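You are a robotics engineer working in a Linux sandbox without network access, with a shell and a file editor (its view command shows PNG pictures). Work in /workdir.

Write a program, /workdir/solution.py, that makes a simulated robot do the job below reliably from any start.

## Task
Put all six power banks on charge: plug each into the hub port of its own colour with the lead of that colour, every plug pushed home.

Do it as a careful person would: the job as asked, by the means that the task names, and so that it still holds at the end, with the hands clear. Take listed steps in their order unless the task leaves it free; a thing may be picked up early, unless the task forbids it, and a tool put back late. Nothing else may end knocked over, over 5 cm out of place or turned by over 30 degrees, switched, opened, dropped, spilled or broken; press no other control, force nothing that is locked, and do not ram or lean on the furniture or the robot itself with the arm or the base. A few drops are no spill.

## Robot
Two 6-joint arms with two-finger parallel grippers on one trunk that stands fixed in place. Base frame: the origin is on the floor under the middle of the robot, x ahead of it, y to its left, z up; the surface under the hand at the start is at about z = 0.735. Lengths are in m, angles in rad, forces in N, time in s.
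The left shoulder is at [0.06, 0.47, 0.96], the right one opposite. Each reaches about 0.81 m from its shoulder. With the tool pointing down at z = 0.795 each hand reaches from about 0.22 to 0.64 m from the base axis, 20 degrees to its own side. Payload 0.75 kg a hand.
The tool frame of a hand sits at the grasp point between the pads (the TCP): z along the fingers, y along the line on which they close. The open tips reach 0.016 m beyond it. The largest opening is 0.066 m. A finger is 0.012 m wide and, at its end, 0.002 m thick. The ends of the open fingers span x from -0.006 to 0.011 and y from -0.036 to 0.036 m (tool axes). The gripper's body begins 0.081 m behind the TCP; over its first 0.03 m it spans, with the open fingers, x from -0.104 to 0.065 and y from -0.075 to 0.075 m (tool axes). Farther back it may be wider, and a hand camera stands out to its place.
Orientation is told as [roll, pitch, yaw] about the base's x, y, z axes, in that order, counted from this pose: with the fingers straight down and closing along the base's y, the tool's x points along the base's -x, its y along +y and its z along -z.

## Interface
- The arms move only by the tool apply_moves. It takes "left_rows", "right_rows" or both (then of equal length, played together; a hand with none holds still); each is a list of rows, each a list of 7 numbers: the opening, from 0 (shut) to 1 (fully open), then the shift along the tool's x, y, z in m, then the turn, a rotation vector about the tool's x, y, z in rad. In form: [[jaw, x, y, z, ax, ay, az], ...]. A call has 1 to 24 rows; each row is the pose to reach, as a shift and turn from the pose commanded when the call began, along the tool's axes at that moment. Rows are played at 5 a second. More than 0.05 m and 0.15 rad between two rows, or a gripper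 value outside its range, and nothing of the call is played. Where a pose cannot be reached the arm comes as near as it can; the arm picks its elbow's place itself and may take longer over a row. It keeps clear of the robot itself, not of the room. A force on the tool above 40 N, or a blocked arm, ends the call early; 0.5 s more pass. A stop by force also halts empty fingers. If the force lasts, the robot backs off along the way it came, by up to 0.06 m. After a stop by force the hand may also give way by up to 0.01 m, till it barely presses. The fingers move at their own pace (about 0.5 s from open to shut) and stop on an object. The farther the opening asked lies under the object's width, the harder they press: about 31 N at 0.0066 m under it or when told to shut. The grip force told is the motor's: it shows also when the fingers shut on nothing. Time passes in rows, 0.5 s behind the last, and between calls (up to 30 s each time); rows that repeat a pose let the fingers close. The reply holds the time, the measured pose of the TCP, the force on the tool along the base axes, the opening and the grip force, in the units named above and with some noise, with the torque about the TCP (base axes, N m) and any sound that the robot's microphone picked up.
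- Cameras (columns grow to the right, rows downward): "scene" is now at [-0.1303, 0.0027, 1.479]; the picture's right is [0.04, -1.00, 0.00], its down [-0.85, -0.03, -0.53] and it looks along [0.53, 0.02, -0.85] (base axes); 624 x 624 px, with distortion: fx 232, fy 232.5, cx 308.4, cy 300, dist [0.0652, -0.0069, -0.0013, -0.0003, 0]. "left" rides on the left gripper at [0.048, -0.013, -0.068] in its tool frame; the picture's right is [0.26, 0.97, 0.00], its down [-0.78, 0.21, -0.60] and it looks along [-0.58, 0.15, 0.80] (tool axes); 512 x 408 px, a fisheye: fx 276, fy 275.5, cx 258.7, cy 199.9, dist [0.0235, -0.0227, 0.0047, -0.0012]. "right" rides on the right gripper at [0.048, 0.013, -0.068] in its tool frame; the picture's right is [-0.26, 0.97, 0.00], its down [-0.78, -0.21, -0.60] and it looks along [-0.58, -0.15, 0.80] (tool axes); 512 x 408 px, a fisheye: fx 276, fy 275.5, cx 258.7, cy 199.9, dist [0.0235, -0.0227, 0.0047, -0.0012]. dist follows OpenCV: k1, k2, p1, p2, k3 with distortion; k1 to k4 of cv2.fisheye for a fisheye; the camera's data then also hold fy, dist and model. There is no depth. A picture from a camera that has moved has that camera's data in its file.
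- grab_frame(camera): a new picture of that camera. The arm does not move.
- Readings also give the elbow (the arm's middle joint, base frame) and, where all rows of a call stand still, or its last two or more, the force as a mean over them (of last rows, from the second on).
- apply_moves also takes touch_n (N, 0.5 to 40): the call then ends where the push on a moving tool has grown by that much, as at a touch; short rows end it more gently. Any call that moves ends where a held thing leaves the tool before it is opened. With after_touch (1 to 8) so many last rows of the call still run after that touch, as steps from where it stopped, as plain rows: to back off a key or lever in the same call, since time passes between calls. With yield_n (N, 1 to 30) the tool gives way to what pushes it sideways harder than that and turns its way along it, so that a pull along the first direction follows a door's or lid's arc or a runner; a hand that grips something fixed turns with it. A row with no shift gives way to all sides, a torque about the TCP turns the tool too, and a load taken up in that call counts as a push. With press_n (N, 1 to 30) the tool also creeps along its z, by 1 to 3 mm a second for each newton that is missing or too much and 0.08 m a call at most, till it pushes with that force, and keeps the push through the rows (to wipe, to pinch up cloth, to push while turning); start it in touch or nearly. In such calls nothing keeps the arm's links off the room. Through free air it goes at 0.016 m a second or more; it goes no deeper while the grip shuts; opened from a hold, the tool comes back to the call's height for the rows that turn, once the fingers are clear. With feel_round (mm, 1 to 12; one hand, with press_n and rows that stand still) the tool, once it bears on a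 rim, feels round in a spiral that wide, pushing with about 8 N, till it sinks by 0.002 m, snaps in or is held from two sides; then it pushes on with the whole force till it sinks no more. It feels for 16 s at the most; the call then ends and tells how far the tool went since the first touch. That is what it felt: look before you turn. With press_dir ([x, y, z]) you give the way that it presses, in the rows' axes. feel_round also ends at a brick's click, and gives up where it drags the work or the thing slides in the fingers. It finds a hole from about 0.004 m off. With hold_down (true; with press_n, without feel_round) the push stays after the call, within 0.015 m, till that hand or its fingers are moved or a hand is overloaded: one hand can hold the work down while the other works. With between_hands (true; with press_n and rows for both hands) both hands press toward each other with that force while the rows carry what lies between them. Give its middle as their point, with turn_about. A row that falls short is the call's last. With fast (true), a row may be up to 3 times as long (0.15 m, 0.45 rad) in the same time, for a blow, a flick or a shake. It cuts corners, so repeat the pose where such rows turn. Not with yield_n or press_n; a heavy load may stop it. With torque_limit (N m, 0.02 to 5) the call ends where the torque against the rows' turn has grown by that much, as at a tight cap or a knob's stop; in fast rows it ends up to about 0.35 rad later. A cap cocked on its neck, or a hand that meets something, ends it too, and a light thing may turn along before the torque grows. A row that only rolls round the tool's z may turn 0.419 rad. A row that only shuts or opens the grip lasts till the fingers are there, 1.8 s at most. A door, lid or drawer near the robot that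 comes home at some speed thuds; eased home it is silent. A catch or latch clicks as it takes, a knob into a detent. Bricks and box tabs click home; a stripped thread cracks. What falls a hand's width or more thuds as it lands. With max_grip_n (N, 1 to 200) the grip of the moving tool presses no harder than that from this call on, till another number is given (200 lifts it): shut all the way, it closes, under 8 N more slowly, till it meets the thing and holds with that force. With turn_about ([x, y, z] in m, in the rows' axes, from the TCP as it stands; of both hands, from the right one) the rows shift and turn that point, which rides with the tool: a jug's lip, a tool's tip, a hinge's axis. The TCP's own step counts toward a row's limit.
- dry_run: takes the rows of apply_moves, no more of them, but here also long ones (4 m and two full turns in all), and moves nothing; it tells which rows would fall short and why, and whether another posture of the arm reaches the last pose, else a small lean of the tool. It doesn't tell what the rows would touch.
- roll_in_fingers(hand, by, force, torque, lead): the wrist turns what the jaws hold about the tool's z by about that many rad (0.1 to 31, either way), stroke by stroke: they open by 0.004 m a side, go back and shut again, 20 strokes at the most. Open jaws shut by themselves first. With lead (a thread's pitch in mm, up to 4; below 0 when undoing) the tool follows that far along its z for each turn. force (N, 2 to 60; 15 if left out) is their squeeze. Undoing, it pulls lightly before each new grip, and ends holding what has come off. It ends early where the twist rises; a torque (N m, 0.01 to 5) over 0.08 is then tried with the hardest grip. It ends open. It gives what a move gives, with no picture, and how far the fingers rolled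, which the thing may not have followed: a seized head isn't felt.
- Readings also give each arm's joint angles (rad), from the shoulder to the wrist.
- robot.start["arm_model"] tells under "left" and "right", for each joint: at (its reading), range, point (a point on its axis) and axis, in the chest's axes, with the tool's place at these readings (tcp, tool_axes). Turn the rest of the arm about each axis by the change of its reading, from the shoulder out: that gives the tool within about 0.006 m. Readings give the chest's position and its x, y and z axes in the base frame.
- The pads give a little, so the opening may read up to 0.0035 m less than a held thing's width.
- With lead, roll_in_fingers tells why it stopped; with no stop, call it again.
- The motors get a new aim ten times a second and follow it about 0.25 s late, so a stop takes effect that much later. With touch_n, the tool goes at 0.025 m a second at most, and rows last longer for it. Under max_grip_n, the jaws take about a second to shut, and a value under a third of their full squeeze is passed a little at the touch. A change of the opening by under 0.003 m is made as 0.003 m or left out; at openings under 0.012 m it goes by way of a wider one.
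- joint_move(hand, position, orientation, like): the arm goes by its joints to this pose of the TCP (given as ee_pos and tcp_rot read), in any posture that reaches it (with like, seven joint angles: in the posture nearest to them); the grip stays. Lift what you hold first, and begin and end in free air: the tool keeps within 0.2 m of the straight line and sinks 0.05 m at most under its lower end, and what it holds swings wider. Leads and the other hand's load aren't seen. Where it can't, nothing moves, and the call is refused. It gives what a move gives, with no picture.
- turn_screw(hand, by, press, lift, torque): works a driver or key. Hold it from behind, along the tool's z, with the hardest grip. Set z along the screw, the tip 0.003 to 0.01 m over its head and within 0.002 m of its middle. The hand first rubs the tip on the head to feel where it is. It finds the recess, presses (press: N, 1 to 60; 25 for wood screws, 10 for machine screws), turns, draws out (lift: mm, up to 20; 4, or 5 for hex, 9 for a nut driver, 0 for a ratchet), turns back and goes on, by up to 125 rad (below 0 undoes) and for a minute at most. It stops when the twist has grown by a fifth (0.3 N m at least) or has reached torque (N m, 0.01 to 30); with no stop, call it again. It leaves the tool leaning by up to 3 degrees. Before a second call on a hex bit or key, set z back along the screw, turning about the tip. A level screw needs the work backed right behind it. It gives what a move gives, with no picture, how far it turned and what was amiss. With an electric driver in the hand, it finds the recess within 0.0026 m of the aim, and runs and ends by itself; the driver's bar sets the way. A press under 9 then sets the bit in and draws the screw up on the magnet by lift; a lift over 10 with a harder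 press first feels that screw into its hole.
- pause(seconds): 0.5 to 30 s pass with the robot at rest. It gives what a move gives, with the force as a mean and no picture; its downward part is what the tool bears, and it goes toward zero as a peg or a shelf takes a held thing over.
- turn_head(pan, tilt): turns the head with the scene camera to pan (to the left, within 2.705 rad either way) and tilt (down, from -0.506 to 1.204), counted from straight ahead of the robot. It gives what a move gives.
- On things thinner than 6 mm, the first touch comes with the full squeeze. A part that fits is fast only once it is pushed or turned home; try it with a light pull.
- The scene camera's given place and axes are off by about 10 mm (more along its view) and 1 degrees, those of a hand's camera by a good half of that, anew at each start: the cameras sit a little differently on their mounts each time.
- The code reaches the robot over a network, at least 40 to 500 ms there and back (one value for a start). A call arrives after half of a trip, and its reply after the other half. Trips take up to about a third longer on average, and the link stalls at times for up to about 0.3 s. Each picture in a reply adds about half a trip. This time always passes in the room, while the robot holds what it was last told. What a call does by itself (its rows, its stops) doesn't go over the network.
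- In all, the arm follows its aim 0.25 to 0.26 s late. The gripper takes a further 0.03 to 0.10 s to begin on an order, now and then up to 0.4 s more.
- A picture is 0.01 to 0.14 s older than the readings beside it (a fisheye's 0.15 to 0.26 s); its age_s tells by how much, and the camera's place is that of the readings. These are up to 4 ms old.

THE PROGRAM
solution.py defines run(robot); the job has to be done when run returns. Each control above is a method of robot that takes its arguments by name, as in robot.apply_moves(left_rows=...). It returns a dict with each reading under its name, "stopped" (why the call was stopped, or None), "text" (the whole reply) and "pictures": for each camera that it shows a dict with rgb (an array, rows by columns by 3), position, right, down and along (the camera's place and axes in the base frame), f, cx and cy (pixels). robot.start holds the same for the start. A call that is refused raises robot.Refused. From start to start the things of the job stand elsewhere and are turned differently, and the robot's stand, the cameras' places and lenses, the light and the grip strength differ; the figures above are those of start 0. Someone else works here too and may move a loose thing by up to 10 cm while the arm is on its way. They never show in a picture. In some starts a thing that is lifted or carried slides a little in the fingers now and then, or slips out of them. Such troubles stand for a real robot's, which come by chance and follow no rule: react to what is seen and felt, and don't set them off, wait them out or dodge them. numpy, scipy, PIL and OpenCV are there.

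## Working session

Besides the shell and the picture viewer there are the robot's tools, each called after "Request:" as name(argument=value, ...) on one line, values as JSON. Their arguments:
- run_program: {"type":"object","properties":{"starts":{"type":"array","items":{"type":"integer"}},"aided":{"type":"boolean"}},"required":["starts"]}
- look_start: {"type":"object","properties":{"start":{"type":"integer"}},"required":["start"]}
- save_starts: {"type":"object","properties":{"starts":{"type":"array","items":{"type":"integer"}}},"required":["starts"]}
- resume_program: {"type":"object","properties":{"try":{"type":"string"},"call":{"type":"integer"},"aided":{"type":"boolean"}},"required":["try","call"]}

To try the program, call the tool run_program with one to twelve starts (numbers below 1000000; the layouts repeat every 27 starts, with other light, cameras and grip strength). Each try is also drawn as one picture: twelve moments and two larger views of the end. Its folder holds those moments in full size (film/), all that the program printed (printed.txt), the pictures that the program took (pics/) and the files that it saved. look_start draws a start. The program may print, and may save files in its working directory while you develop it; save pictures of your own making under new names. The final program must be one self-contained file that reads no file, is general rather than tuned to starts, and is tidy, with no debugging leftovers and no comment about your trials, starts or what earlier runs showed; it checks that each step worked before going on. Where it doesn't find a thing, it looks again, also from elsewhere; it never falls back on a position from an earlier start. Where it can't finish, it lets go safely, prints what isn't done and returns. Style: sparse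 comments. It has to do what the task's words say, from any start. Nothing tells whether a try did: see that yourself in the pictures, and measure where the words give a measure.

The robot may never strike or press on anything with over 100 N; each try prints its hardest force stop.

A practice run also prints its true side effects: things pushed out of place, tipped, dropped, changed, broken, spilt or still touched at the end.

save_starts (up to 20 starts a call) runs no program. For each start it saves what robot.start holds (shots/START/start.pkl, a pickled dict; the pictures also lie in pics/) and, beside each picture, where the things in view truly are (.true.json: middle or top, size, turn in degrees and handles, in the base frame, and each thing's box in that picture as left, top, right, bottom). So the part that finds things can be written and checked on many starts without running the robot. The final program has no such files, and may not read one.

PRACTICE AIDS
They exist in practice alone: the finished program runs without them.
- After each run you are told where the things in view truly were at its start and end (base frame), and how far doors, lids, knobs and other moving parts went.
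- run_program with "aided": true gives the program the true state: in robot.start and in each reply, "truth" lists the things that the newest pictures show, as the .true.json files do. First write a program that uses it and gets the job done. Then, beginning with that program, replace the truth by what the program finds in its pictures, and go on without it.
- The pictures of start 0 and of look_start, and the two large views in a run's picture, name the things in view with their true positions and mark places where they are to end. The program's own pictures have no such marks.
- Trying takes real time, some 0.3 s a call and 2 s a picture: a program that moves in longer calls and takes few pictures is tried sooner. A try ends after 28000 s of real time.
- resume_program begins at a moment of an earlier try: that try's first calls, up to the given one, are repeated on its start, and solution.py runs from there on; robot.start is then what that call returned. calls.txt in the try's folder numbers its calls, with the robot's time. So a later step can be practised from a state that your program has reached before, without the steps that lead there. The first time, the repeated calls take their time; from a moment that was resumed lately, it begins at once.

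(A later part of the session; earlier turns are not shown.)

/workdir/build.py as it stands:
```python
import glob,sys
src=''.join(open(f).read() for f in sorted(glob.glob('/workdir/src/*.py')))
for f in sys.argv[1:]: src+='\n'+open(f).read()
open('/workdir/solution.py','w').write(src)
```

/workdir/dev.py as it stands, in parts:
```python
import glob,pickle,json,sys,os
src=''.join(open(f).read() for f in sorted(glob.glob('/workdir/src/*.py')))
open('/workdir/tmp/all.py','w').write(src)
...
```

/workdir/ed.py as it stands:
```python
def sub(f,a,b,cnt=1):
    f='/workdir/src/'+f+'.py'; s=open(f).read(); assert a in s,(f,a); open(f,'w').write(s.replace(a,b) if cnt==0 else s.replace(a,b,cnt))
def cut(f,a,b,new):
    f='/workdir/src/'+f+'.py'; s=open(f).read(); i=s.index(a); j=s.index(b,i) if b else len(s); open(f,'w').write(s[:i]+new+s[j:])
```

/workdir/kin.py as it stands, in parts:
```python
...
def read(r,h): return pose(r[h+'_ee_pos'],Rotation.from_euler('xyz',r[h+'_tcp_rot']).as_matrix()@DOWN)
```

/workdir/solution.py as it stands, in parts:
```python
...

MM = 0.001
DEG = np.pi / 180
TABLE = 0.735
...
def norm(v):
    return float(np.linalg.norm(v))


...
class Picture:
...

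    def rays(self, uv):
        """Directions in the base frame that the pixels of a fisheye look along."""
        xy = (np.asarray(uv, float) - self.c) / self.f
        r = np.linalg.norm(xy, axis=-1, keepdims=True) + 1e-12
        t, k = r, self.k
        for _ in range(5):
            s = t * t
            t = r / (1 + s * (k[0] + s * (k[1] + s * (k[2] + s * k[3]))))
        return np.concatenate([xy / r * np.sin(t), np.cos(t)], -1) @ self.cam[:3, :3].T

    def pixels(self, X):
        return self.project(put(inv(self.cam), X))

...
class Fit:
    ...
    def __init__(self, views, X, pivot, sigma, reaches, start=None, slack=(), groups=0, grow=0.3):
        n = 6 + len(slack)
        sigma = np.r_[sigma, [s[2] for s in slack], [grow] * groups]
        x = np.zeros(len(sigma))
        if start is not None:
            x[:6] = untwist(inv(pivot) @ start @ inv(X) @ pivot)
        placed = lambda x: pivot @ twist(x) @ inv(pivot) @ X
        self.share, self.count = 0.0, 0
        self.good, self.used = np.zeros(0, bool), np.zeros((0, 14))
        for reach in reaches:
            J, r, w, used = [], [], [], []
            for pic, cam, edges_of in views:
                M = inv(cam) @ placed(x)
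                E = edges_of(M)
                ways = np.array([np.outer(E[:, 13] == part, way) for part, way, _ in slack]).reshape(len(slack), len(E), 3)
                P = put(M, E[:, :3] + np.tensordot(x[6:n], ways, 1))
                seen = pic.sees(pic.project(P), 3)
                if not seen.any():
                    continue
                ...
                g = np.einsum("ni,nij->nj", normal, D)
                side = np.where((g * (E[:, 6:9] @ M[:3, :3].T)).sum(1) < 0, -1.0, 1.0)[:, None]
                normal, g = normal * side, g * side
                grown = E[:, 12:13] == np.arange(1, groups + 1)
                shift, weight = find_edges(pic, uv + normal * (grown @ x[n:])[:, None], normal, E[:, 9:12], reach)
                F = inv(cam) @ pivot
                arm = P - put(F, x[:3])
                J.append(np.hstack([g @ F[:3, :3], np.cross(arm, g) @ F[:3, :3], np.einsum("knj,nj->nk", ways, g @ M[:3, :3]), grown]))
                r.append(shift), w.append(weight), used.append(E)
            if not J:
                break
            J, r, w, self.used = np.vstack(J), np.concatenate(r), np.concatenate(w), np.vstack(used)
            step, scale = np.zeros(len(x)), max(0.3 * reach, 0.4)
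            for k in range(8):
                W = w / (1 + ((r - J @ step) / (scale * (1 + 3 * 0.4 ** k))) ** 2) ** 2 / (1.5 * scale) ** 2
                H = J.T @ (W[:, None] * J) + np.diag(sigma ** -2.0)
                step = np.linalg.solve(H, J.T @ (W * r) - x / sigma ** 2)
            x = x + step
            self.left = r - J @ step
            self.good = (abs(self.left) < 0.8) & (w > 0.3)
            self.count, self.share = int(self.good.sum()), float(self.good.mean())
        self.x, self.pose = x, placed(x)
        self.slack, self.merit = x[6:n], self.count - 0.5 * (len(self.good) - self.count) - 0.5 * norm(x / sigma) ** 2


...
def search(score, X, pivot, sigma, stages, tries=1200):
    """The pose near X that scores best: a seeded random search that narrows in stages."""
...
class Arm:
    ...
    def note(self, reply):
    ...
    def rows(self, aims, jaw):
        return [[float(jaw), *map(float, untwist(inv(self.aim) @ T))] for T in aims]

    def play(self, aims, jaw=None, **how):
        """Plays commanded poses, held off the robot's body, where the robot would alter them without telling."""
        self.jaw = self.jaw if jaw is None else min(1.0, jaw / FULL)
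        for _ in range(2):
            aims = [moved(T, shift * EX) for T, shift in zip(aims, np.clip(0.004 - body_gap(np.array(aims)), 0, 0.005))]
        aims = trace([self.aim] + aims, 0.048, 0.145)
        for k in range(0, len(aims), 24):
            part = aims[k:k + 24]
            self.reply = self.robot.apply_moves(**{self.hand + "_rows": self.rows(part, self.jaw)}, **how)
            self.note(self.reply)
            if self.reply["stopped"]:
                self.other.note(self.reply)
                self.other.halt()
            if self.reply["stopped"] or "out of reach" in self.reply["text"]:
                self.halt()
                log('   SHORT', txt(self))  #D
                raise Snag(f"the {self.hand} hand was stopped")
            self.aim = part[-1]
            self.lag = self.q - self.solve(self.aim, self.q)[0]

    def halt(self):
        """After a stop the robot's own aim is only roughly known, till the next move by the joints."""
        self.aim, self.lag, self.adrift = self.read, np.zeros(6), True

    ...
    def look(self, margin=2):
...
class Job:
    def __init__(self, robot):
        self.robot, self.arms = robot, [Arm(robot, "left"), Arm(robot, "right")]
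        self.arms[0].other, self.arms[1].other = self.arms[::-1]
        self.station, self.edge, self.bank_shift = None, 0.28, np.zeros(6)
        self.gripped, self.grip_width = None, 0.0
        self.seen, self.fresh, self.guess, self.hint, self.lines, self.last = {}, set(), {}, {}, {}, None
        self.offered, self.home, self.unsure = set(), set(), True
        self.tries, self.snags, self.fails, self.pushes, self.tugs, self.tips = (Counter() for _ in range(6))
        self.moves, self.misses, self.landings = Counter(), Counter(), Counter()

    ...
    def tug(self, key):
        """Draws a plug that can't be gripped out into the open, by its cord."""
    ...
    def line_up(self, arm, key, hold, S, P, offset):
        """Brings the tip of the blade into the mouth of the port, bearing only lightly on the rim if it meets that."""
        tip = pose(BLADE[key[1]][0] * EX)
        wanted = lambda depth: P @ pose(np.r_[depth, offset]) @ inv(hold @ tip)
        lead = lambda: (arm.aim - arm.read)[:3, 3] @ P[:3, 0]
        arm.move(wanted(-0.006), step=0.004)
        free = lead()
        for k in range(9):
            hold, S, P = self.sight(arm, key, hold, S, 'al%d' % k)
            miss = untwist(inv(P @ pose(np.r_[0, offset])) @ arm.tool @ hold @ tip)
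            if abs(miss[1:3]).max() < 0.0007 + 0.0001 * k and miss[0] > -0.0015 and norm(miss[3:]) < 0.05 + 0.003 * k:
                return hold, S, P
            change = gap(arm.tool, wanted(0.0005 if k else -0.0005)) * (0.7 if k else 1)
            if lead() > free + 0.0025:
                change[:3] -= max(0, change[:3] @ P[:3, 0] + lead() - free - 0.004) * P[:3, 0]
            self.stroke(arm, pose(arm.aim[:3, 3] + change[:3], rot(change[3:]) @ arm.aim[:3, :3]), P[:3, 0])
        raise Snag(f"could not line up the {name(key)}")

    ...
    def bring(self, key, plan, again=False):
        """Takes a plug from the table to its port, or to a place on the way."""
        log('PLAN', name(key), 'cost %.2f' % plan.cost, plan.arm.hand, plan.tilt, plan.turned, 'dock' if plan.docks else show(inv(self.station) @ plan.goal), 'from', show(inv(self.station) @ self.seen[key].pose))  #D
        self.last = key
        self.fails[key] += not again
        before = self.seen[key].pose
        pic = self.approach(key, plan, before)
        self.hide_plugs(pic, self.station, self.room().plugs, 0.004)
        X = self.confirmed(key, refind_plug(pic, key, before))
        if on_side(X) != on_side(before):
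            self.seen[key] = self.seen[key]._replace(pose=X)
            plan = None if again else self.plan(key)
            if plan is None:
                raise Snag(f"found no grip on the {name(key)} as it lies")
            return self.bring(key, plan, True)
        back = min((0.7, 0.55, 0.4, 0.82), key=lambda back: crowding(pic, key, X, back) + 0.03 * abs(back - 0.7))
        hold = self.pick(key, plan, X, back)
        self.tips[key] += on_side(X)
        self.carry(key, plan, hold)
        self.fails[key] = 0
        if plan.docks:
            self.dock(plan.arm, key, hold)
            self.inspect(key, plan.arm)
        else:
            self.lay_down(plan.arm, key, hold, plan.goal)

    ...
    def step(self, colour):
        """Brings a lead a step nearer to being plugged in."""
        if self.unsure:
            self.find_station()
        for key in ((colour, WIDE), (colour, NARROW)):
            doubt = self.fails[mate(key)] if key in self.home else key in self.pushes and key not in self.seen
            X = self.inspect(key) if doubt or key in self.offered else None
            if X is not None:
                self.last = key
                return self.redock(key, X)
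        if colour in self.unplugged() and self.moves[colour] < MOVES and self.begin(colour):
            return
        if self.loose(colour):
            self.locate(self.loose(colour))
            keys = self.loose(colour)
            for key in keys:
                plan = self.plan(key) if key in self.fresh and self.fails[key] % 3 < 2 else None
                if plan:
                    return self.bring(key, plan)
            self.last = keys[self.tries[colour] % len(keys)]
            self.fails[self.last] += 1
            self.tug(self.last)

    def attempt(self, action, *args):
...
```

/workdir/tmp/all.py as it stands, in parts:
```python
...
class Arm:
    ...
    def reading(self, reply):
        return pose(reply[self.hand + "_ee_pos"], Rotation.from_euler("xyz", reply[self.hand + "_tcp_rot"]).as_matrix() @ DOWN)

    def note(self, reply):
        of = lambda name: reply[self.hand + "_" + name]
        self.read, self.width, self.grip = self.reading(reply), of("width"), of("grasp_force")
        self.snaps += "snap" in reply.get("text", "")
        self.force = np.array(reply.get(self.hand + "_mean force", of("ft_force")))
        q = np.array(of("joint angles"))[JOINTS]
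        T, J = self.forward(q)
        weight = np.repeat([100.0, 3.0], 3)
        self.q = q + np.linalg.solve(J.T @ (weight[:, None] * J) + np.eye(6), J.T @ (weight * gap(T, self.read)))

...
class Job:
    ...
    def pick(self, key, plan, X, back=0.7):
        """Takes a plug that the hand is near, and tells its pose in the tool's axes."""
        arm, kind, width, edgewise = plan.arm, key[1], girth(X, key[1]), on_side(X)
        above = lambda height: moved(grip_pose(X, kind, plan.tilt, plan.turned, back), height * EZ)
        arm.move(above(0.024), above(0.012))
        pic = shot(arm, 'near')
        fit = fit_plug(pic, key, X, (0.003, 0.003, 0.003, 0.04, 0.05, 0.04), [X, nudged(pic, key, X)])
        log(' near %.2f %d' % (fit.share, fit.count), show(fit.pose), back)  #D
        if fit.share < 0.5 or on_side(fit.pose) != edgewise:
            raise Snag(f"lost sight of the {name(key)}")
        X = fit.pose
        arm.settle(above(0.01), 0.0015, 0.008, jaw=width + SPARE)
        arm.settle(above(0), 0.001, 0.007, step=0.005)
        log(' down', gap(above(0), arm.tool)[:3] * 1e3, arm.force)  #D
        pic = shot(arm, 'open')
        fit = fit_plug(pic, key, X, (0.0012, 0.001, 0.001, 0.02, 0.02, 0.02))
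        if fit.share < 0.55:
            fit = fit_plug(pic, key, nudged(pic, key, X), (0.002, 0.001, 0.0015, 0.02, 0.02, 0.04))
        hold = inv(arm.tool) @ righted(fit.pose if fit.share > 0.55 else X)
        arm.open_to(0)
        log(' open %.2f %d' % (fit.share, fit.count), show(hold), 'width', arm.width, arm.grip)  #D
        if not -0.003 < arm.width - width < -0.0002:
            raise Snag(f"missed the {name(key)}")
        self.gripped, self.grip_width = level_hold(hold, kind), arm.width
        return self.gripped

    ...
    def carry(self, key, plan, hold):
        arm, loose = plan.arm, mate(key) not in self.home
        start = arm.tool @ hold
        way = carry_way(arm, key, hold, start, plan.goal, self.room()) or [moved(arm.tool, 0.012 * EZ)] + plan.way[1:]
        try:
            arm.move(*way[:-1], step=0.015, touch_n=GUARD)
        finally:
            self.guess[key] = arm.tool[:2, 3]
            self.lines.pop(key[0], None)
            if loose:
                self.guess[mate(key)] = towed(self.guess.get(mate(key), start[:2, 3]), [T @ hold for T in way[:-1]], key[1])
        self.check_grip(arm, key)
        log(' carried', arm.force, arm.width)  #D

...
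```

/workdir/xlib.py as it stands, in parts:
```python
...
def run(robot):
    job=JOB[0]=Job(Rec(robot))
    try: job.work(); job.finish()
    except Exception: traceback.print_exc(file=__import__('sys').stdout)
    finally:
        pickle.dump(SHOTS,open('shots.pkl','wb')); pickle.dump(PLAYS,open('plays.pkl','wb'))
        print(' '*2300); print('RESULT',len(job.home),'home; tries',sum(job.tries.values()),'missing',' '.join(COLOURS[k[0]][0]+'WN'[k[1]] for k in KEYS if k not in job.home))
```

View /workdir/runs/039_start3/film.png

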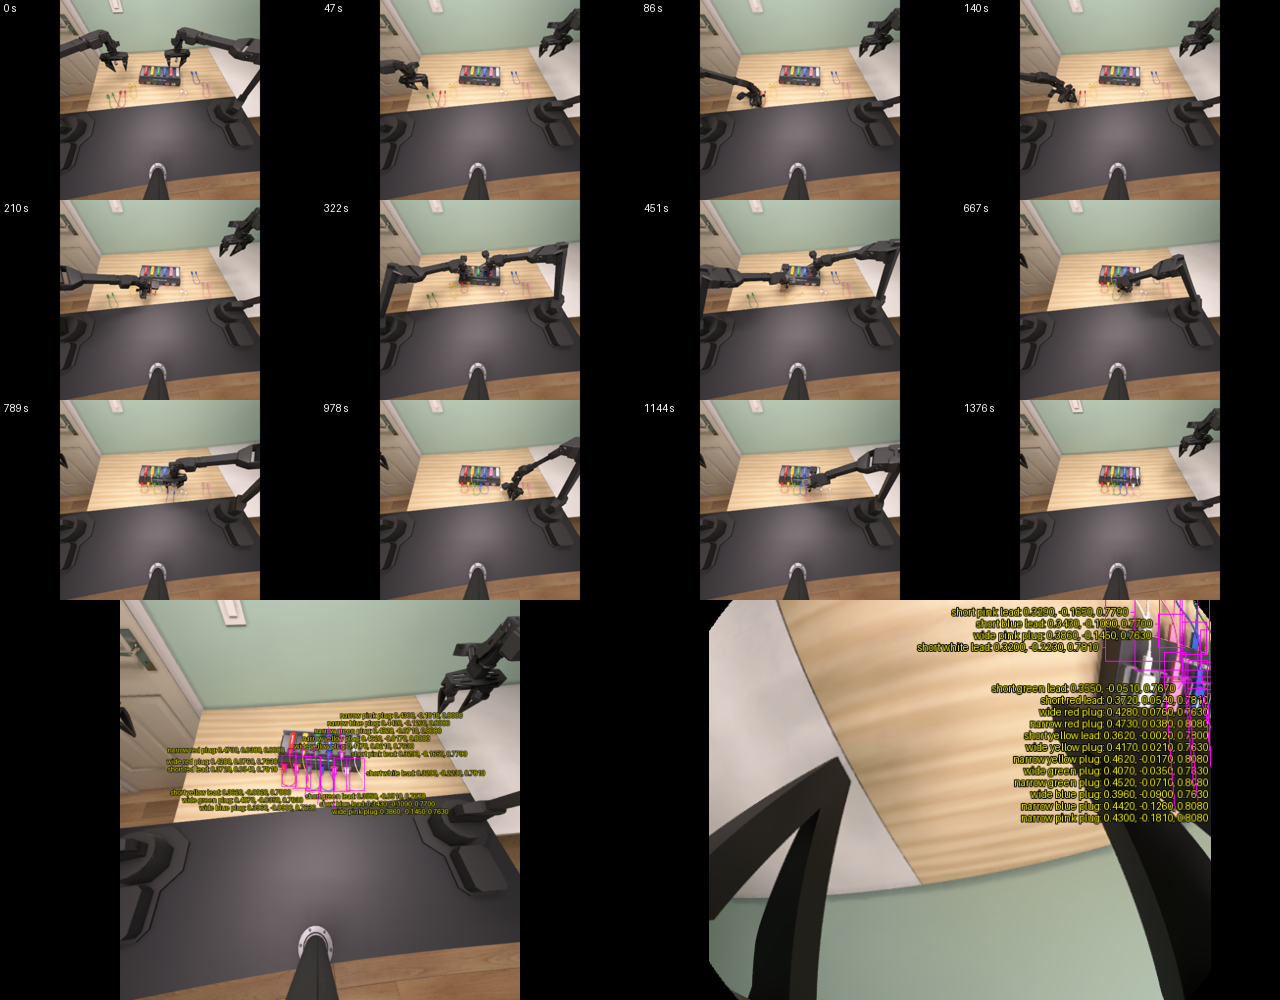

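```bash
cd /workdir; python3 - <<'E'
from ed import *
sub('g_job','''            self.last = keys[self.tries[colour] % len(keys)]
            self.fails[self.last] += 1
            self.tug(self.last)
''','''            key = keys[self.tries[colour] % len(keys)]
            self.last = key  #D
            self.fails[key] += 1
            self.tug(key)
''')
sub('g_job','''                self.last = key
                return self.redock''','''                self.last = key  #D
                return self.redock''')
sub('g_job','''        self.last = key
        self.fails[key] += not again''','''        self.last = key  #D
        self.fails[key] += not again''')
sub('g_job','''        self.seen, self.fresh, self.guess, self.hint, self.lines, self.last = {}, set(), {}, {}, {}, None
''','''        self.seen, self.fresh, self.guess, self.hint, self.lines = {}, set(), {}, {}, {}
        self.last = None  #D
''')
sub('a_base','MM = 0.001\n','')
cut('a_base','    def rays(self, uv):','    def pixels(self, X):','')
sub('b_fit','''        self.good, self.used = np.zeros(0, bool), np.zeros((0, 14))
''','''        good = ()
''')
sub('b_fit','J, r, w, used = [], [], [], []','J, r, w = [], [], []')
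sub('b_fit','''                r.append(shift), w.append(weight), used.append(E)
''','''                r.append(shift)
                w.append(weight)
''')
sub('b_fit','J, r, w, self.used = np.vstack(J), np.concatenate(r), np.concatenate(w), np.vstack(used)','J, r, w = np.vstack(J), np.concatenate(r), np.concatenate(w)')
sub('b_fit','''            self.left = r - J @ step
            self.good = (abs(self.left) < 0.8) & (w > 0.3)
            self.count, self.share = int(self.good.sum()), float(self.good.mean())
        self.x, self.pose = x, placed(x)
        self.slack, self.merit = x[6:n], self.count - 0.5 * (len(self.good) - self.count) - 0.5 * norm(x / sigma) ** 2
''','''            good = (abs(r - J @ step) < 0.8) & (w > 0.3)
            self.count, self.share = int(good.sum()), float(good.mean())
        self.pose, self.slack = placed(x), x[6:n]
        self.merit = self.count - 0.5 * (len(good) - self.count) - 0.5 * norm(x / sigma) ** 2
''')
sub('d_arm','''            self.reply = self.robot.apply_moves(**{self.hand + "_rows": self.rows(part, self.jaw)}, **how)
            self.note(self.reply)
            if self.reply["stopped"]:
                self.other.note(self.reply)
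                self.other.halt()
            if self.reply["stopped"] or "out of reach" in self.reply["text"]:
''','''            reply = self.robot.apply_moves(**{self.hand + "_rows": self.rows(part, self.jaw)}, **how)
            self.reply = reply  #D
            self.note(reply)
            if reply["stopped"]:
                self.other.note(reply)
                self.other.halt()
            if reply["stopped"] or "out of reach" in reply["text"]:
''')
E
cat > final.py <<'E'
import glob,re
src=''.join(open(f).read() for f in sorted(glob.glob('/workdir/src/*.py')))
src=''.join(l for l in src.splitlines(True) if not l.rstrip().endswith('#D'))
src=re.sub(r"shot\(([\w.]+), (?:'\w+'|tag)(?:, (\d))?\)",lambda m:'%s.look(%s)'%(m[1],m[2] or ''),src)
src=src.replace(', tag,',',').replace(', tag)',')')
src=re.sub(r", '(?:edge|glance|cord|entry|down|end|again)'(?=[,)])",'',src).replace(", 'al%d' % k",'')
open('/workdir/solution.py','w').write(src)
print([l for l in src.splitlines() if re.search(r"log\(|shot\(|\btag\b|SHOTS|CALLS|show\(|#D|info\b",l)])
print([l.strip()[:90] for l in src.splitlines() if re.search(r"[ (]'\w+'",l)])
E
python3 final.py; python3 lint.py; wc solution.py; grep -n "rays(\|MM\b\|\.used\|\.good\|\.left\b" *.py | cut -d: -f1 | sort | uniq -c | head -30; cat lint.py
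```

```text
['            log = np.log(rgb + 8)']
['return f"{(\'wide\', \'narrow\')[key[1]]} {COLOURS[key[0]]} plug"']
undefined {}
unused ['run']
set only ['grip']
no attr []
  2170  14923 112376 solution.py
      1 an4.py
      1 ba2.py
      1 ba3.py
      1 fing1.py
      1 fing2.py
      2 t_ov.py
      2 t_port2.py
import ast,builtins,sys
src=open(sys.argv[1] if len(sys.argv)>1 else 'solution.py').read(); t=ast.parse(src)
defined=set(dir(builtins)); used={}; attrs={}; defs=set()
for n in ast.walk(t):
    if isinstance(n,(ast.FunctionDef,ast.ClassDef)): defined.add(n.name); defs.add(n.name)
    elif isinstance(n,ast.arg): defined.add(n.arg)
    elif isinstance(n,ast.Name):
        if isinstance(n.ctx,ast.Store): defined.add(n.id)
        else: used.setdefault(n.id,n.lineno)
    elif isinstance(n,ast.alias): defined.add((n.asname or n.name).split('.')[0])
    elif isinstance(n,ast.ExceptHandler) and n.name: defined.add(n.name)
    elif isinstance(n,ast.Attribute): attrs.setdefault(n.attr,set()).add(type(n.ctx).__name__)
print('undefined',{k:v for k,v in used.items() if k not in defined})
top={x.id for n in t.body if isinstance(n,ast.Assign) for tg in n.targets for x in ast.walk(tg) if isinstance(x,ast.Name)}
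print('unused',[d for d in defs|top if d not in used and d not in attrs and not d.startswith('__')])
print('set only',[a for a,c in attrs.items() if c=={'Store'}])
import symtable
def walk(tb,glob):
    for s in tb.get_symbols():
        if s.is_global() and s.is_referenced() and s.get_name() not in glob: print('no global',s.get_name(),'in',tb.get_name())
    for c in tb.get_children(): walk(c,glob)
tb=symtable.symtable(src,'s','exec'); walk(tb,{s.get_name() for s in tb.get_symbols() if s.is_assigned() or s.is_imported() or s.is_namespace()}|set(dir(builtins)))
selfattrs={n.attr for n in ast.walk(t) if isinstance(n,ast.Attribute) and isinstance(n.value,ast.Name) and n.value.id in('self','arm','job','pic')}
print('no attr',[a for a in selfattrs if 'Store' not in attrs[a] and a not in defs])
```

```bash
cd /workdir; python3 - <<'E'
from ed import *
sub('d_arm','self.read, self.width, self.grip = self.reading(reply), of("width"), of("grasp_force")','self.read, self.width = self.reading(reply), of("width")')
sub('g_job',", arm.width, arm.grip)  #D",", arm.width)  #D")
E
sed -i "s/print(' '\*2300); print('RESULT'/print('\\\\n'*2300); print('RESULT'/" xlib.py; tail -2 xlib.py; python3 build.py xlib.py; python3 lint.py
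```

```text
        pickle.dump(SHOTS,open('shots.pkl','wb')); pickle.dump(PLAYS,open('plays.pkl','wb'))
        print('\n'*2300); print('RESULT',len(job.home),'home; tries',sum(job.tries.values()),'missing',' '.join(COLOURS[k[0]][0]+'WN'[k[1]] for k in KEYS if k not in job.home))
undefined {}
unused ['run', 'SCENE']
set only []
no attr []
```

Request:
run_program(starts=[54,55,56,57,58,61,62,63,64,67,68,74])

```text
start 54: the program ran to its end; ended at 1311 s after 747 calls; force stops 0; side effects: none; picture: runs/040_start54/film.png
truly, at the start (base frame, m): short red lead middle [0.46, 0.337, 0.737]; wide red plug middle [0.535, 0.378, 0.739], turned -75.0 degrees; narrow red plug middle [0.546, 0.34, 0.739], turned -75.0 degrees; short yellow lead middle [0.275, 0.21, 0.737]; wide yellow plug middle [0.348, 0.255, 0.739], turned -71.0 degrees; narrow yellow plug middle [0.361, 0.217, 0.739], turned -71.0 degrees; short green lead middle [0.428, 0.53, 0.737]; wide green plug middle [0.512, 0.513, 0.739], turned -115.0 degrees; narrow green plug middle [0.495, 0.477, 0.739], turned -115.0 degrees; short blue lead middle [0.455, -0.352, 0.738]; wide blue plug middle [0.515, -0.29, 0.74], turned -57.0 degrees; narrow blue plug middle [0.536, -0.324, 0.739], turned -59.0 degrees; short pink lead middle [0.508, -0.287, 0.737]; wide pink plug middle [0.591, -0.269, 0.739], turned -92.0 degrees; narrow pink plug middle [0.591, -0.309, 0.739], turned -91.0 degrees; short white lead middle [0.353, -0.185, 0.737]
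truly, at the end (base frame, m): short red lead middle [0.379, 0.207, 0.778]; wide red plug middle [0.433, 0.233, 0.763], turned -97.0 degrees; narrow red plug middle [0.48, 0.197, 0.808], turned -97.0 degrees; short yellow lead middle [0.372, 0.152, 0.777]; wide yellow plug middle [0.426, 0.177, 0.763], turned -97.0 degrees; narrow yellow plug middle [0.473, 0.143, 0.808], turned -97.0 degrees; short green lead middle [0.366, 0.101, 0.769]; wide green plug middle [0.419, 0.122, 0.763], turned -97.0 degrees; narrow green plug middle [0.465, 0.088, 0.808], turned -97.0 degrees; short blue lead middle [0.357, 0.039, 0.778]; wide blue plug middle [0.411, 0.066, 0.763], turned -97.0 degrees; narrow blue plug middle [0.459, 0.031, 0.808], turned -97.0 degrees; short pink lead middle [0.349, -0.014, 0.778]; wide pink plug middle [0.404, 0.01, 0.763], turned -97.0 degrees; narrow pink plug middle [0.45, -0.023, 0.808], turned -97.0 degrees; short white lead middle [0.344, -0.075, 0.78]
 [-0.3 -0.7 -0.1]
[740]  seat s 85 0.89 p 64 0.94 [-0.3 -0.2  0.1] [ 0.1 -0.6 -0.2]
[742]  seat s 58 0.95 p 41 0.79 [-0.5  0.1  0.2] [-0.1  0.8 -0.1]
CHECKED 12 742























































































































































































































































































































































































































































































































































































































































































































































































































































































































































































































































































































































































































































































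





































































































































































































































































































































































































































































































































































































































































































































































































































































































































































































































































































RESULT 12 home; tries 17 missing

start 55: the program ran to its end; ended at 1460 s after 884 calls; force stops 0; side effects: none; picture: runs/040_start55/film.png
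truly, at the start (base frame, m): short red lead middle [0.455, 0.231, 0.737]; wide red plug middle [0.541, 0.234, 0.739], turned -102.0 degrees; narrow red plug middle [0.533, 0.194, 0.739], turned -102.0 degrees; short yellow lead middle [0.272, 0.06, 0.737]; wide yellow plug middle [0.341, 0.111, 0.739], turned -67.0 degrees; narrow yellow plug middle [0.357, 0.074, 0.739], turned -67.0 degrees; short green lead middle [0.407, 0.31, 0.737]; wide green plug middle [0.487, 0.343, 0.739], turned -82.0 degrees; narrow green plug middle [0.493, 0.303, 0.739], turned -82.0 degrees; short blue lead middle [0.467, -0.271, 0.737]; wide blue plug middle [0.55, -0.289, 0.739], turned -116.0 degrees; narrow blue plug middle [0.534, -0.325, 0.739], turned -116.0 degrees; short pink lead middle [0.496, -0.521, 0.737]; wide pink plug middle [0.561, -0.465, 0.739], turned -63.0 degrees; narrow pink plug middle [0.58, -0.501, 0.739], turned -63.0 degrees; short white lead middle [0.312, -0.116, 0.737]
truly, at the end (base frame, m): short red lead middle [0.411, 0.071, 0.779]; wide red plug middle [0.459, 0.106, 0.763], turned -86.0 degrees; narrow red plug middle [0.513, 0.081, 0.808], turned -85.0 degrees; short yellow lead middle [0.415, 0.015, 0.778]; wide yellow plug middle [0.464, 0.05, 0.763], turned -86.0 degrees; narrow yellow plug middle [0.517, 0.026, 0.808], turned -85.0 degrees; short green lead middle [0.42, -0.042, 0.78]; wide green plug middle [0.468, -0.006, 0.763], turned -86.0 degrees; narrow green plug middle [0.521, -0.03, 0.808], turned -86.0 degrees; short blue lead middle [0.423, -0.097, 0.779]; wide blue plug middle [0.472, -0.062, 0.763], turned -86.0 degrees; narrow blue plug middle [0.524, -0.085, 0.808], turned -86.0 degrees; short pink lead middle [0.428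, -0.152, 0.779]; wide pink plug middle [0.476, -0.118, 0.763], turned -86.0 degrees; narrow pink plug middle [0.53, -0.142, 0.809], turned -86.0 degrees; short white lead middle [0.433, -0.211, 0.782]
 [-0.2 -0.6 -0.7]
[877]  seat s 83 0.91 p 57 0.86 [-0.4 -0.1  0.1] [-0.1 -0.2  0.4]
[879]  seat s 39 0.97 p 36 0.68 [-0.2  0.2  0.1] [-0.1 -0.2 -0.1]
CHECKED 12 879

















































































































































































































































































































































































































































































































































































































































































































































































































































































































































































































































































































































































































































































































































































































































































































































































































































































































































































































































































































































































































































































































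











































































































































































































































































RESULT 12 home; tries 25 missing

start 56: the program ran to its end; ended at 1568 s after 859 calls; force stops 0; side effects: none; picture: runs/040_start56/film.png
truly, at the start (base frame, m): short red lead middle [0.353, 0.172, 0.737]; wide red plug middle [0.428, 0.212, 0.739], turned -76.0 degrees; narrow red plug middle [0.439, 0.174, 0.739], turned -76.0 degrees; short yellow lead middle [0.288, 0.146, 0.738]; wide yellow plug middle [0.368, 0.128, 0.74], turned -117.0 degrees; narrow yellow plug middle [0.359, 0.092, 0.739], turned -118.0 degrees; short green lead middle [0.356, 0.264, 0.737]; wide green plug middle [0.413, 0.328, 0.739], turned -55.0 degrees; narrow green plug middle [0.436, 0.295, 0.739], turned -55.0 degrees; short blue lead middle [0.389, -0.501, 0.737]; wide blue plug middle [0.474, -0.495, 0.739], turned -100.0 degrees; narrow blue plug middle [0.468, -0.534, 0.739], turned -100.0 degrees; short pink lead middle [0.272, -0.614, 0.737]; wide pink plug middle [0.349, -0.576, 0.739], turned -78.0 degrees; narrow pink plug middle [0.358, -0.615, 0.739], turned -78.0 degrees; short white lead middle [0.401, -0.407, 0.737]
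truly, at the end (base frame, m): short red lead middle [0.284, -0.026, 0.778]; wide red plug middle [0.334, 0.009, 0.763], turned -89.0 degrees; narrow red plug middle [0.385, -0.018, 0.808], turned -88.0 degrees; short yellow lead middle [0.285, -0.08, 0.784]; wide yellow plug middle [0.335, -0.047, 0.763], turned -89.0 degrees; narrow yellow plug middle [0.387, -0.073, 0.808], turned -88.0 degrees; short green lead middle [0.286, -0.135, 0.783]; wide green plug middle [0.337, -0.104, 0.763], turned -89.0 degrees; narrow green plug middle [0.389, -0.13, 0.808], turned -89.0 degrees; short blue lead middle [0.288, -0.192, 0.779]; wide blue plug middle [0.338, -0.16, 0.763], turned -89.0 degrees; narrow blue plug middle [0.39, -0.186, 0.808], turned -89.0 degrees; short pink lead middle [0.289, -0.248, 0.779]; wide pink plug middle [0.339, -0.216, 0.763], turned -89.0 degrees; narrow pink plug middle [0.392, -0.243, 0.809], turned -89.0 degrees; short white lead middle [0.291, -0.306, 0.782]
. ] [-0.4 -0.4 -0.6]
[852]  seat s 98 0.92 p 54 0.90 [-0.4  0.1  0.1] [-0.3  0.1  0.1]
[854]  seat s 41 1.00 p 37 0.70 [0.  0.2 0.1] [-0.3  0.2  0.3]
CHECKED 12 854











































































































































































































































































































































































































































































































































































































































































































































































































































































































































































































































































































































































































































































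

















































































































































































































































































































































































































































































































































































































































































































































































































































































































































































































































































































RESULT 12 home; tries 26 missing

start 57: the program ran to its end; ended at 1784 s after 937 calls; force stops 0; side effects: none; picture: runs/040_start57/film.png
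truly, at the start (base frame, m): short red lead middle [0.284, 0.246, 0.737]; wide red plug middle [0.367, 0.267, 0.739], turned -90.0 degrees; narrow red plug middle [0.368, 0.227, 0.739], turned -90.0 degrees; short yellow lead middle [0.354, 0.155, 0.737]; wide yellow plug middle [0.433, 0.188, 0.739], turned -81.0 degrees; narrow yellow plug middle [0.44, 0.148, 0.739], turned -81.0 degrees; short green lead middle [0.272, 0.315, 0.737]; wide green plug middle [0.341, 0.365, 0.739], turned -68.0 degrees; narrow green plug middle [0.357, 0.329, 0.739], turned -68.0 degrees; short blue lead middle [0.437, -0.429, 0.737]; wide blue plug middle [0.521, -0.413, 0.739], turned -93.0 degrees; narrow blue plug middle [0.519, -0.453, 0.739], turned -93.0 degrees; short pink lead middle [0.288, -0.473, 0.737]; wide pink plug middle [0.373, -0.476, 0.739], turned -106.0 degrees; narrow pink plug middle [0.363, -0.514, 0.739], turned -106.0 degrees; short white lead middle [0.242, -0.24, 0.737]
truly, at the end (base frame, m): short red lead middle [0.372, 0.053, 0.778]; wide red plug middle [0.428, 0.076, 0.763], turned -101.0 degrees; narrow red plug middle [0.473, 0.038, 0.808], turned -100.0 degrees; short yellow lead middle [0.362, -0.002, 0.779]; wide yellow plug middle [0.418, 0.021, 0.763], turned -101.0 degrees; narrow yellow plug middle [0.463, -0.017, 0.808], turned -100.0 degrees; short green lead middle [0.351, -0.057, 0.779]; wide green plug middle [0.407, -0.035, 0.763], turned -101.0 degrees; narrow green plug middle [0.452, -0.071, 0.808], turned -101.0 degrees; short blue lead middle [0.34, -0.112, 0.779]; wide blue plug middle [0.397, -0.09, 0.763], turned -101.0 degrees; narrow blue plug middle [0.441, -0.126, 0.808], turned -100.0 degrees; short pink lead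 middle [0.33, -0.166, 0.78]; wide pink plug middle [0.386, -0.145, 0.763], turned -101.0 degrees; narrow pink plug middle [0.43, -0.181, 0.808], turned -101.0 degrees; short white lead middle [0.32, -0.224, 0.782]
 [-0.  -0.1 -0.8]
[930]  seat s 82 0.93 p 63 0.97 [-0.6 -0.2  0. ] [-0.  -0.7 -0. ]
[932]  seat s 54 0.98 p 48 0.91 [-0.4  0.2  0.2] [-0.2  0.3 -0.1]
CHECKED 12 932




































































































































































































































































































































































































































































































































































































































































































































































































































































































































































































































































































































































































































































































































































































































































































































































































































































































































































































































































































































































































































































































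
























































































































































































































































































RESULT 12 home; tries 26 missing

start 58: the program ran to its end; ended at 1424 s after 790 calls; force stops 0; side effects: none; picture: runs/040_start58/film.png
truly, at the start (base frame, m): short red lead middle [0.382, 0.292, 0.737]; wide red plug middle [0.452, 0.332, 0.739], turned -65.0 degrees; narrow red plug middle [0.47, 0.297, 0.739], turned -65.0 degrees; short yellow lead middle [0.235, 0.227, 0.737]; wide yellow plug middle [0.313, 0.261, 0.739], turned -80.0 degrees; narrow yellow plug middle [0.321, 0.222, 0.739], turned -80.0 degrees; short green lead middle [0.315, 0.46, 0.737]; wide green plug middle [0.398, 0.437, 0.739], turned -120.0 degrees; narrow green plug middle [0.379, 0.401, 0.739], turned -120.0 degrees; short blue lead middle [0.442, -0.258, 0.739]; wide blue plug middle [0.518, -0.249, 0.739], turned -100.0 degrees; narrow blue plug middle [0.511, -0.289, 0.739], turned -100.0 degrees; short pink lead middle [0.446, -0.459, 0.737]; wide pink plug middle [0.504, -0.396, 0.739], turned -56.0 degrees; narrow pink plug middle [0.527, -0.429, 0.739], turned -56.0 degrees; short white lead middle [0.311, -0.273, 0.737]
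truly, at the end (base frame, m): short red lead middle [0.297, 0.142, 0.783]; wide red plug middle [0.351, 0.161, 0.763], turned -93.0 degrees; narrow red plug middle [0.401, 0.129, 0.808], turned -92.0 degrees; short yellow lead middle [0.296, 0.076, 0.781]; wide yellow plug middle [0.348, 0.105, 0.763], turned -93.0 degrees; narrow yellow plug middle [0.398, 0.074, 0.808], turned -93.0 degrees; short green lead middle [0.293, 0.019, 0.779]; wide green plug middle [0.345, 0.049, 0.763], turned -93.0 degrees; narrow green plug middle [0.394, 0.018, 0.808], turned -93.0 degrees; short blue lead middle [0.301, -0.029, 0.779]; wide blue plug middle [0.342, -0.007, 0.763], turned -93.0 degrees; narrow blue plug middle [0.392, -0.037, 0.809], turned -94.0 degrees; short pink lead middle [0.287, -0.092, 0.78]; wide pink plug middle [0.339, -0.063, 0.763], turned -93.0 degrees; narrow pink plug middle [0.389, -0.094, 0.808], turned -93.0 degrees; short white lead middle [0.284, -0.149, 0.781]
0.] [ 0.   0.2 -0.3]
[783]  seat s 84 0.90 p 61 0.94 [-0.5  0.   0.1] [-0.1  0.6 -0.3]
[785]  seat s 53 1.00 p 55 0.96 [-0.5 -0.2  0.1] [0.1 0.6 0. ]
CHECKED 12 785
















































































































































































































































































































































































































































































































































































































































































































































































































































































































































































































































































































































































































































































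












































































































































































































































































































































































































































































































































































































































































































































































































































































































































































































































































































RESULT 12 home; tries 19 missing

start 61: the program ran to its end; ended at 1495 s after 793 calls; force stops 0; side effects: none; picture: runs/040_start61/film.png
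truly, at the start (base frame, m): short red lead middle [0.412, 0.268, 0.737]; wide red plug middle [0.478, 0.313, 0.739], turned -58.0 degrees; narrow red plug middle [0.5, 0.279, 0.739], turned -58.0 degrees; short yellow lead middle [0.339, 0.163, 0.737]; wide yellow plug middle [0.394, 0.228, 0.739], turned -53.0 degrees; narrow yellow plug middle [0.419, 0.197, 0.739], turned -53.0 degrees; short green lead middle [0.495, 0.264, 0.74]; wide green plug middle [0.567, 0.291, 0.739], turned -71.0 degrees; narrow green plug middle [0.581, 0.253, 0.739], turned -71.0 degrees; short blue lead middle [0.5, -0.295, 0.737]; wide blue plug middle [0.584, -0.28, 0.739], turned -94.0 degrees; narrow blue plug middle [0.582, -0.32, 0.739], turned -94.0 degrees; short pink lead middle [0.47, -0.451, 0.737]; wide pink plug middle [0.553, -0.429, 0.739], turned -89.0 degrees; narrow pink plug middle [0.554, -0.469, 0.739], turned -89.0 degrees; short white lead middle [0.301, -0.346, 0.737]
truly, at the end (base frame, m): short red lead middle [0.327, 0.086, 0.785]; wide red plug middle [0.38, 0.106, 0.763], turned -88.0 degrees; narrow red plug middle [0.432, 0.079, 0.808], turned -87.0 degrees; short yellow lead middle [0.332, 0.016, 0.781]; wide yellow plug middle [0.382, 0.05, 0.763], turned -88.0 degrees; narrow yellow plug middle [0.434, 0.023, 0.808], turned -87.0 degrees; short green lead middle [0.333, -0.02, 0.781]; wide green plug middle [0.384, -0.006, 0.763], turned -88.0 degrees; narrow green plug middle [0.436, -0.033, 0.808], turned -88.0 degrees; short blue lead middle [0.336, -0.096, 0.78]; wide blue plug middle [0.386, -0.062, 0.763], turned -88.0 degrees; narrow blue plug middle [0.438, -0.088, 0.808], turned -88.0 degrees; short pink lead middle [0.339, -0.148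, 0.768]; wide pink plug middle [0.388, -0.118, 0.763], turned -88.0 degrees; narrow pink plug middle [0.439, -0.145, 0.808], turned -87.0 degrees; short white lead middle [0.342, -0.212, 0.783]
 [-0.3 -0.8 -0.2]
[786]  seat s 81 0.91 p 62 0.94 [-0.3 -0.1  0.1] [-0.2  0.5  0.2]
[788]  seat s 36 1.00 p 42 0.81 [-0.3  0.2  0.1] [-0.2  1.5  0.1]
CHECKED 12 788
























































































































































































































































































































































































































































































































































































































































































































































































































































































































































































































































































































































































































































































































































































































































































































































































































































































































































































































































































































































































































































































































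




































































































































































































































































RESULT 12 home; tries 20 missing

start 62: the program ran to its end; ended at 1310 s after 727 calls; force stops 0; side effects: none; picture: runs/040_start62/film.png
truly, at the start (base frame, m): short red lead middle [0.506, 0.41, 0.737]; wide red plug middle [0.59, 0.427, 0.739], turned -92.0 degrees; narrow red plug middle [0.589, 0.387, 0.739], turned -92.0 degrees; short yellow lead middle [0.301, 0.288, 0.737]; wide yellow plug middle [0.386, 0.28, 0.739], turned -109.0 degrees; narrow yellow plug middle [0.374, 0.242, 0.739], turned -109.0 degrees; short green lead middle [0.36, 0.484, 0.737]; wide green plug middle [0.442, 0.51, 0.739], turned -86.0 degrees; narrow green plug middle [0.445, 0.47, 0.739], turned -86.0 degrees; short blue lead middle [0.418, -0.318, 0.737]; wide blue plug middle [0.487, -0.268, 0.739], turned -68.0 degrees; narrow blue plug middle [0.503, -0.304, 0.739], turned -68.0 degrees; short pink lead middle [0.441, -0.422, 0.737]; wide pink plug middle [0.512, -0.374, 0.739], turned -70.0 degrees; narrow pink plug middle [0.526, -0.412, 0.739], turned -70.0 degrees; short white lead middle [0.388, -0.208, 0.737]
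truly, at the end (base frame, m): short red lead middle [0.413, 0.168, 0.77]; wide red plug middle [0.461, 0.199, 0.763], turned -88.0 degrees; narrow red plug middle [0.513, 0.174, 0.808], turned -87.0 degrees; short yellow lead middle [0.415, 0.106, 0.78]; wide yellow plug middle [0.464, 0.143, 0.763], turned -87.0 degrees; narrow yellow plug middle [0.517, 0.117, 0.808], turned -87.0 degrees; short green lead middle [0.418, 0.054, 0.778]; wide green plug middle [0.467, 0.087, 0.763], turned -88.0 degrees; narrow green plug middle [0.519, 0.062, 0.808], turned -87.0 degrees; short blue lead middle [0.421, -0.003, 0.779]; wide blue plug middle [0.47, 0.031, 0.763], turned -87.0 degrees; narrow blue plug middle [0.522, 0.006, 0.808], turned -87.0 degrees; short pink lead middle [0.423, -0.059, 0.779]; wide pink plug middle [0.472, -0.025, 0.763], turned -87.0 degrees; narrow pink plug middle [0.525, -0.05, 0.808], turned -87.0 degrees; short white lead middle [0.427, -0.117, 0.781]
 [ 0.2 -0.5 -0.1]
[720]  seat s 93 0.96 p 66 0.94 [-0.2 -0.3  0. ] [ 0.3 -1.2 -0.1]
[722]  seat s 53 0.96 p 52 0.91 [-0.6  0.1  0. ] [ 0.1 -0.8 -0.4]
CHECKED 12 722





















































































































































































































































































































































































































































































































































































































































































































































































































































































































































































































































































































































































































































































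







































































































































































































































































































































































































































































































































































































































































































































































































































































































































































































































































































RESULT 12 home; tries 18 missing

start 63: the program ran to its end; ended at 1392 s after 867 calls; force stops 0; side effects: none; picture: runs/040_start63/film.png
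truly, at the start (base frame, m): short red lead middle [0.44, 0.301, 0.742]; wide red plug middle [0.522, 0.28, 0.739], turned -120.0 degrees; narrow red plug middle [0.503, 0.245, 0.739], turned -120.0 degrees; short yellow lead middle [0.261, 0.128, 0.737]; wide yellow plug middle [0.326, 0.183, 0.739], turned -63.0 degrees; narrow yellow plug middle [0.345, 0.148, 0.739], turned -63.0 degrees; short green lead middle [0.377, 0.33, 0.737]; wide green plug middle [0.457, 0.36, 0.739], turned -84.0 degrees; narrow green plug middle [0.462, 0.32, 0.739], turned -84.0 degrees; short blue lead middle [0.442, -0.286, 0.738]; wide blue plug middle [0.53, -0.278, 0.739], turned -122.0 degrees; narrow blue plug middle [0.509, -0.312, 0.739], turned -122.0 degrees; short pink lead middle [0.241, -0.426, 0.737]; wide pink plug middle [0.319, -0.39, 0.739], turned -80.0 degrees; narrow pink plug middle [0.327, -0.43, 0.739], turned -80.0 degrees; short white lead middle [0.368, -0.251, 0.737]
truly, at the end (base frame, m): short red lead middle [0.399, 0.157, 0.782]; wide red plug middle [0.456, 0.176, 0.763], turned -105.0 degrees; narrow red plug middle [0.497, 0.136, 0.808], turned -105.0 degrees; short yellow lead middle [0.384, 0.105, 0.78]; wide yellow plug middle [0.442, 0.121, 0.763], turned -105.0 degrees; narrow yellow plug middle [0.483, 0.082, 0.808], turned -104.0 degrees; short green lead middle [0.37, 0.049, 0.778]; wide green plug middle [0.427, 0.067, 0.763], turned -105.0 degrees; narrow green plug middle [0.47, 0.026, 0.808], turned -104.0 degrees; short blue lead middle [0.379, -0.017, 0.792]; wide blue plug middle [0.413, 0.013, 0.763], turned -104.0 degrees; narrow blue plug middle [0.456, -0.027, 0.809], turned -105.0 degrees; short pink lead middle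 [0.34, -0.058, 0.779]; wide pink plug middle [0.399, -0.041, 0.763], turned -105.0 degrees; narrow pink plug middle [0.439, -0.081, 0.808], turned -105.0 degrees; short white lead middle [0.327, -0.114, 0.783]
 [-0.1 -0.5 -0.9]
[860]  seat s 93 0.95 p 62 0.95 [-0.6 -0.2  0.1] [-0.1 -0.5 -0.1]
[862]  seat s 49 0.92 p 34 0.65 [-0.4  0.3  0.1] [-0.1  0.5  0.1]
CHECKED 12 862








































































































































































































































































































































































































































































































































































































































































































































































































































































































































































































































































































































































































































































































































































































































































































































































































































































































































































































































































































































































































































































































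




















































































































































































































































































RESULT 12 home; tries 21 missing

start 64: the program ran to its end; ended at 1762 s after 1074 calls; force stops 0; side effects: none; picture: runs/040_start64/film.png
truly, at the start (base frame, m): short red lead middle [0.311, 0.322, 0.737]; wide red plug middle [0.389, 0.358, 0.739], turned -79.0 degrees; narrow red plug middle [0.397, 0.319, 0.739], turned -79.0 degrees; short yellow lead middle [0.243, 0.179, 0.736]; wide yellow plug middle [0.304, 0.239, 0.739], turned -59.0 degrees; narrow yellow plug middle [0.325, 0.205, 0.739], turned -59.0 degrees; short green lead middle [0.496, 0.357, 0.737]; wide green plug middle [0.555, 0.419, 0.739], turned -57.0 degrees; narrow green plug middle [0.577, 0.386, 0.739], turned -57.0 degrees; short blue lead middle [0.444, -0.364, 0.737]; wide blue plug middle [0.52, -0.325, 0.739], turned -76.0 degrees; narrow blue plug middle [0.53, -0.364, 0.739], turned -76.0 degrees; short pink lead middle [0.342, -0.428, 0.737]; wide pink plug middle [0.427, -0.437, 0.739], turned -110.0 degrees; narrow pink plug middle [0.414, -0.475, 0.739], turned -110.0 degrees; short white lead middle [0.465, -0.176, 0.737]
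truly, at the end (base frame, m): short red lead middle [0.399, 0.153, 0.804]; wide red plug middle [0.438, 0.186, 0.763], turned -92.0 degrees; narrow red plug middle [0.49, 0.156, 0.809], turned -91.0 degrees; short yellow lead middle [0.402, 0.092, 0.758]; wide yellow plug middle [0.437, 0.13, 0.762], turned -92.0 degrees; narrow yellow plug middle [0.488, 0.1, 0.808], turned -92.0 degrees; short green lead middle [0.411, 0.086, 0.797]; wide green plug middle [0.436, 0.074, 0.763], turned -92.0 degrees; narrow green plug middle [0.485, 0.046, 0.808], turned -94.0 degrees; short blue lead middle [0.383, -0.013, 0.779]; wide blue plug middle [0.435, 0.017, 0.763], turned -92.0 degrees; narrow blue plug middle [0.484, -0.012, 0.808], turned -91.0 degrees; short pink lead middle [0.383, -0.069, 0.78]; wide pink plug middle [0.434, -0.039, 0.763], turned -91.0 degrees; narrow pink plug middle [0.485, -0.067, 0.808], turned -91.0 degrees; short white lead middle [0.381, -0.125, 0.78]
0.2 -0.3 -0.2]
[1067]  seat s 83 0.92 p 58 0.92 [-0.4  0.   0.1] [-0.2  0.3 -0.2]
[1069]  seat s 35 0.97 p 47 0.89 [-0.7  0.2  0.1] [-0.4  2.6 -0. ]
CHECKED 12 1069






















































































































































































































































































































































































































































































































































































































































































































































































































































































































































































































































































































































































































































































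






































































































































































































































































































































































































































































































































































































































































































































































































































































































































































































































































































RESULT 12 home; tries 31 missing

start 67: the program ran to its end; ended at 1342 s after 830 calls; force stops 0; side effects: none; picture: runs/040_start67/film.png
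truly, at the start (base frame, m): short red lead middle [0.454, 0.266, 0.737]; wide red plug middle [0.525, 0.314, 0.739], turned -70.0 degrees; narrow red plug middle [0.539, 0.276, 0.739], turned -70.0 degrees; short yellow lead middle [0.403, 0.163, 0.737]; wide yellow plug middle [0.479, 0.202, 0.739], turned -76.0 degrees; narrow yellow plug middle [0.489, 0.163, 0.739], turned -76.0 degrees; short green lead middle [0.27, 0.337, 0.737]; wide green plug middle [0.355, 0.326, 0.739], turned -111.0 degrees; narrow green plug middle [0.341, 0.288, 0.739], turned -111.0 degrees; short blue lead middle [0.428, -0.458, 0.737]; wide blue plug middle [0.497, -0.408, 0.739], turned -68.0 degrees; narrow blue plug middle [0.513, -0.445, 0.739], turned -68.0 degrees; short pink lead middle [0.454, -0.528, 0.737]; wide pink plug middle [0.536, -0.504, 0.739], turned -88.0 degrees; narrow pink plug middle [0.538, -0.544, 0.739], turned -88.0 degrees; short white lead middle [0.313, -0.322, 0.737]
truly, at the end (base frame, m): short red lead middle [0.356, 0.054, 0.78]; wide red plug middle [0.412, 0.077, 0.763], turned -100.0 degrees; narrow red plug middle [0.457, 0.04, 0.808], turned -100.0 degrees; short yellow lead middle [0.365, -0.018, 0.784]; wide yellow plug middle [0.401, 0.022, 0.763], turned -98.0 degrees; narrow yellow plug middle [0.446, -0.013, 0.808], turned -106.0 degrees; short green lead middle [0.34, -0.05, 0.766]; wide green plug middle [0.39, -0.032, 0.763], turned -102.0 degrees; narrow green plug middle [0.437, -0.07, 0.808], turned -100.0 degrees; short blue lead middle [0.329, -0.108, 0.769]; wide blue plug middle [0.382, -0.088, 0.763], turned -99.0 degrees; narrow blue plug middle [0.428, -0.124, 0.808], turned -100.0 degrees; short pink lead middle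 [0.315, -0.166, 0.779]; wide pink plug middle [0.372, -0.143, 0.763], turned -100.0 degrees; narrow pink plug middle [0.416, -0.179, 0.808], turned -100.0 degrees; short white lead middle [0.307, -0.224, 0.781]
[ 0.  -0.4 -1.4]
[823]  seat s 102 0.92 p 59 0.91 [-0.4  0.1  0.1] [-0.5  0.7 -0.1]
[825]  seat s 49 0.94 p 36 0.69 [-0.7  0.1  0.1] [-0.1 -0.5 -0.2]
CHECKED 12 825







































































































































































































































































































































































































































































































































































































































































































































































































































































































































































































































































































































































































































































































































































































































































































































































































































































































































































































































































































































































































































































































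





















































































































































































































































































RESULT 12 home; tries 22 missing

start 68: the program ran to its end; ended at 1255 s after 748 calls; force stops 0; side effects: none; picture: runs/040_start68/film.png
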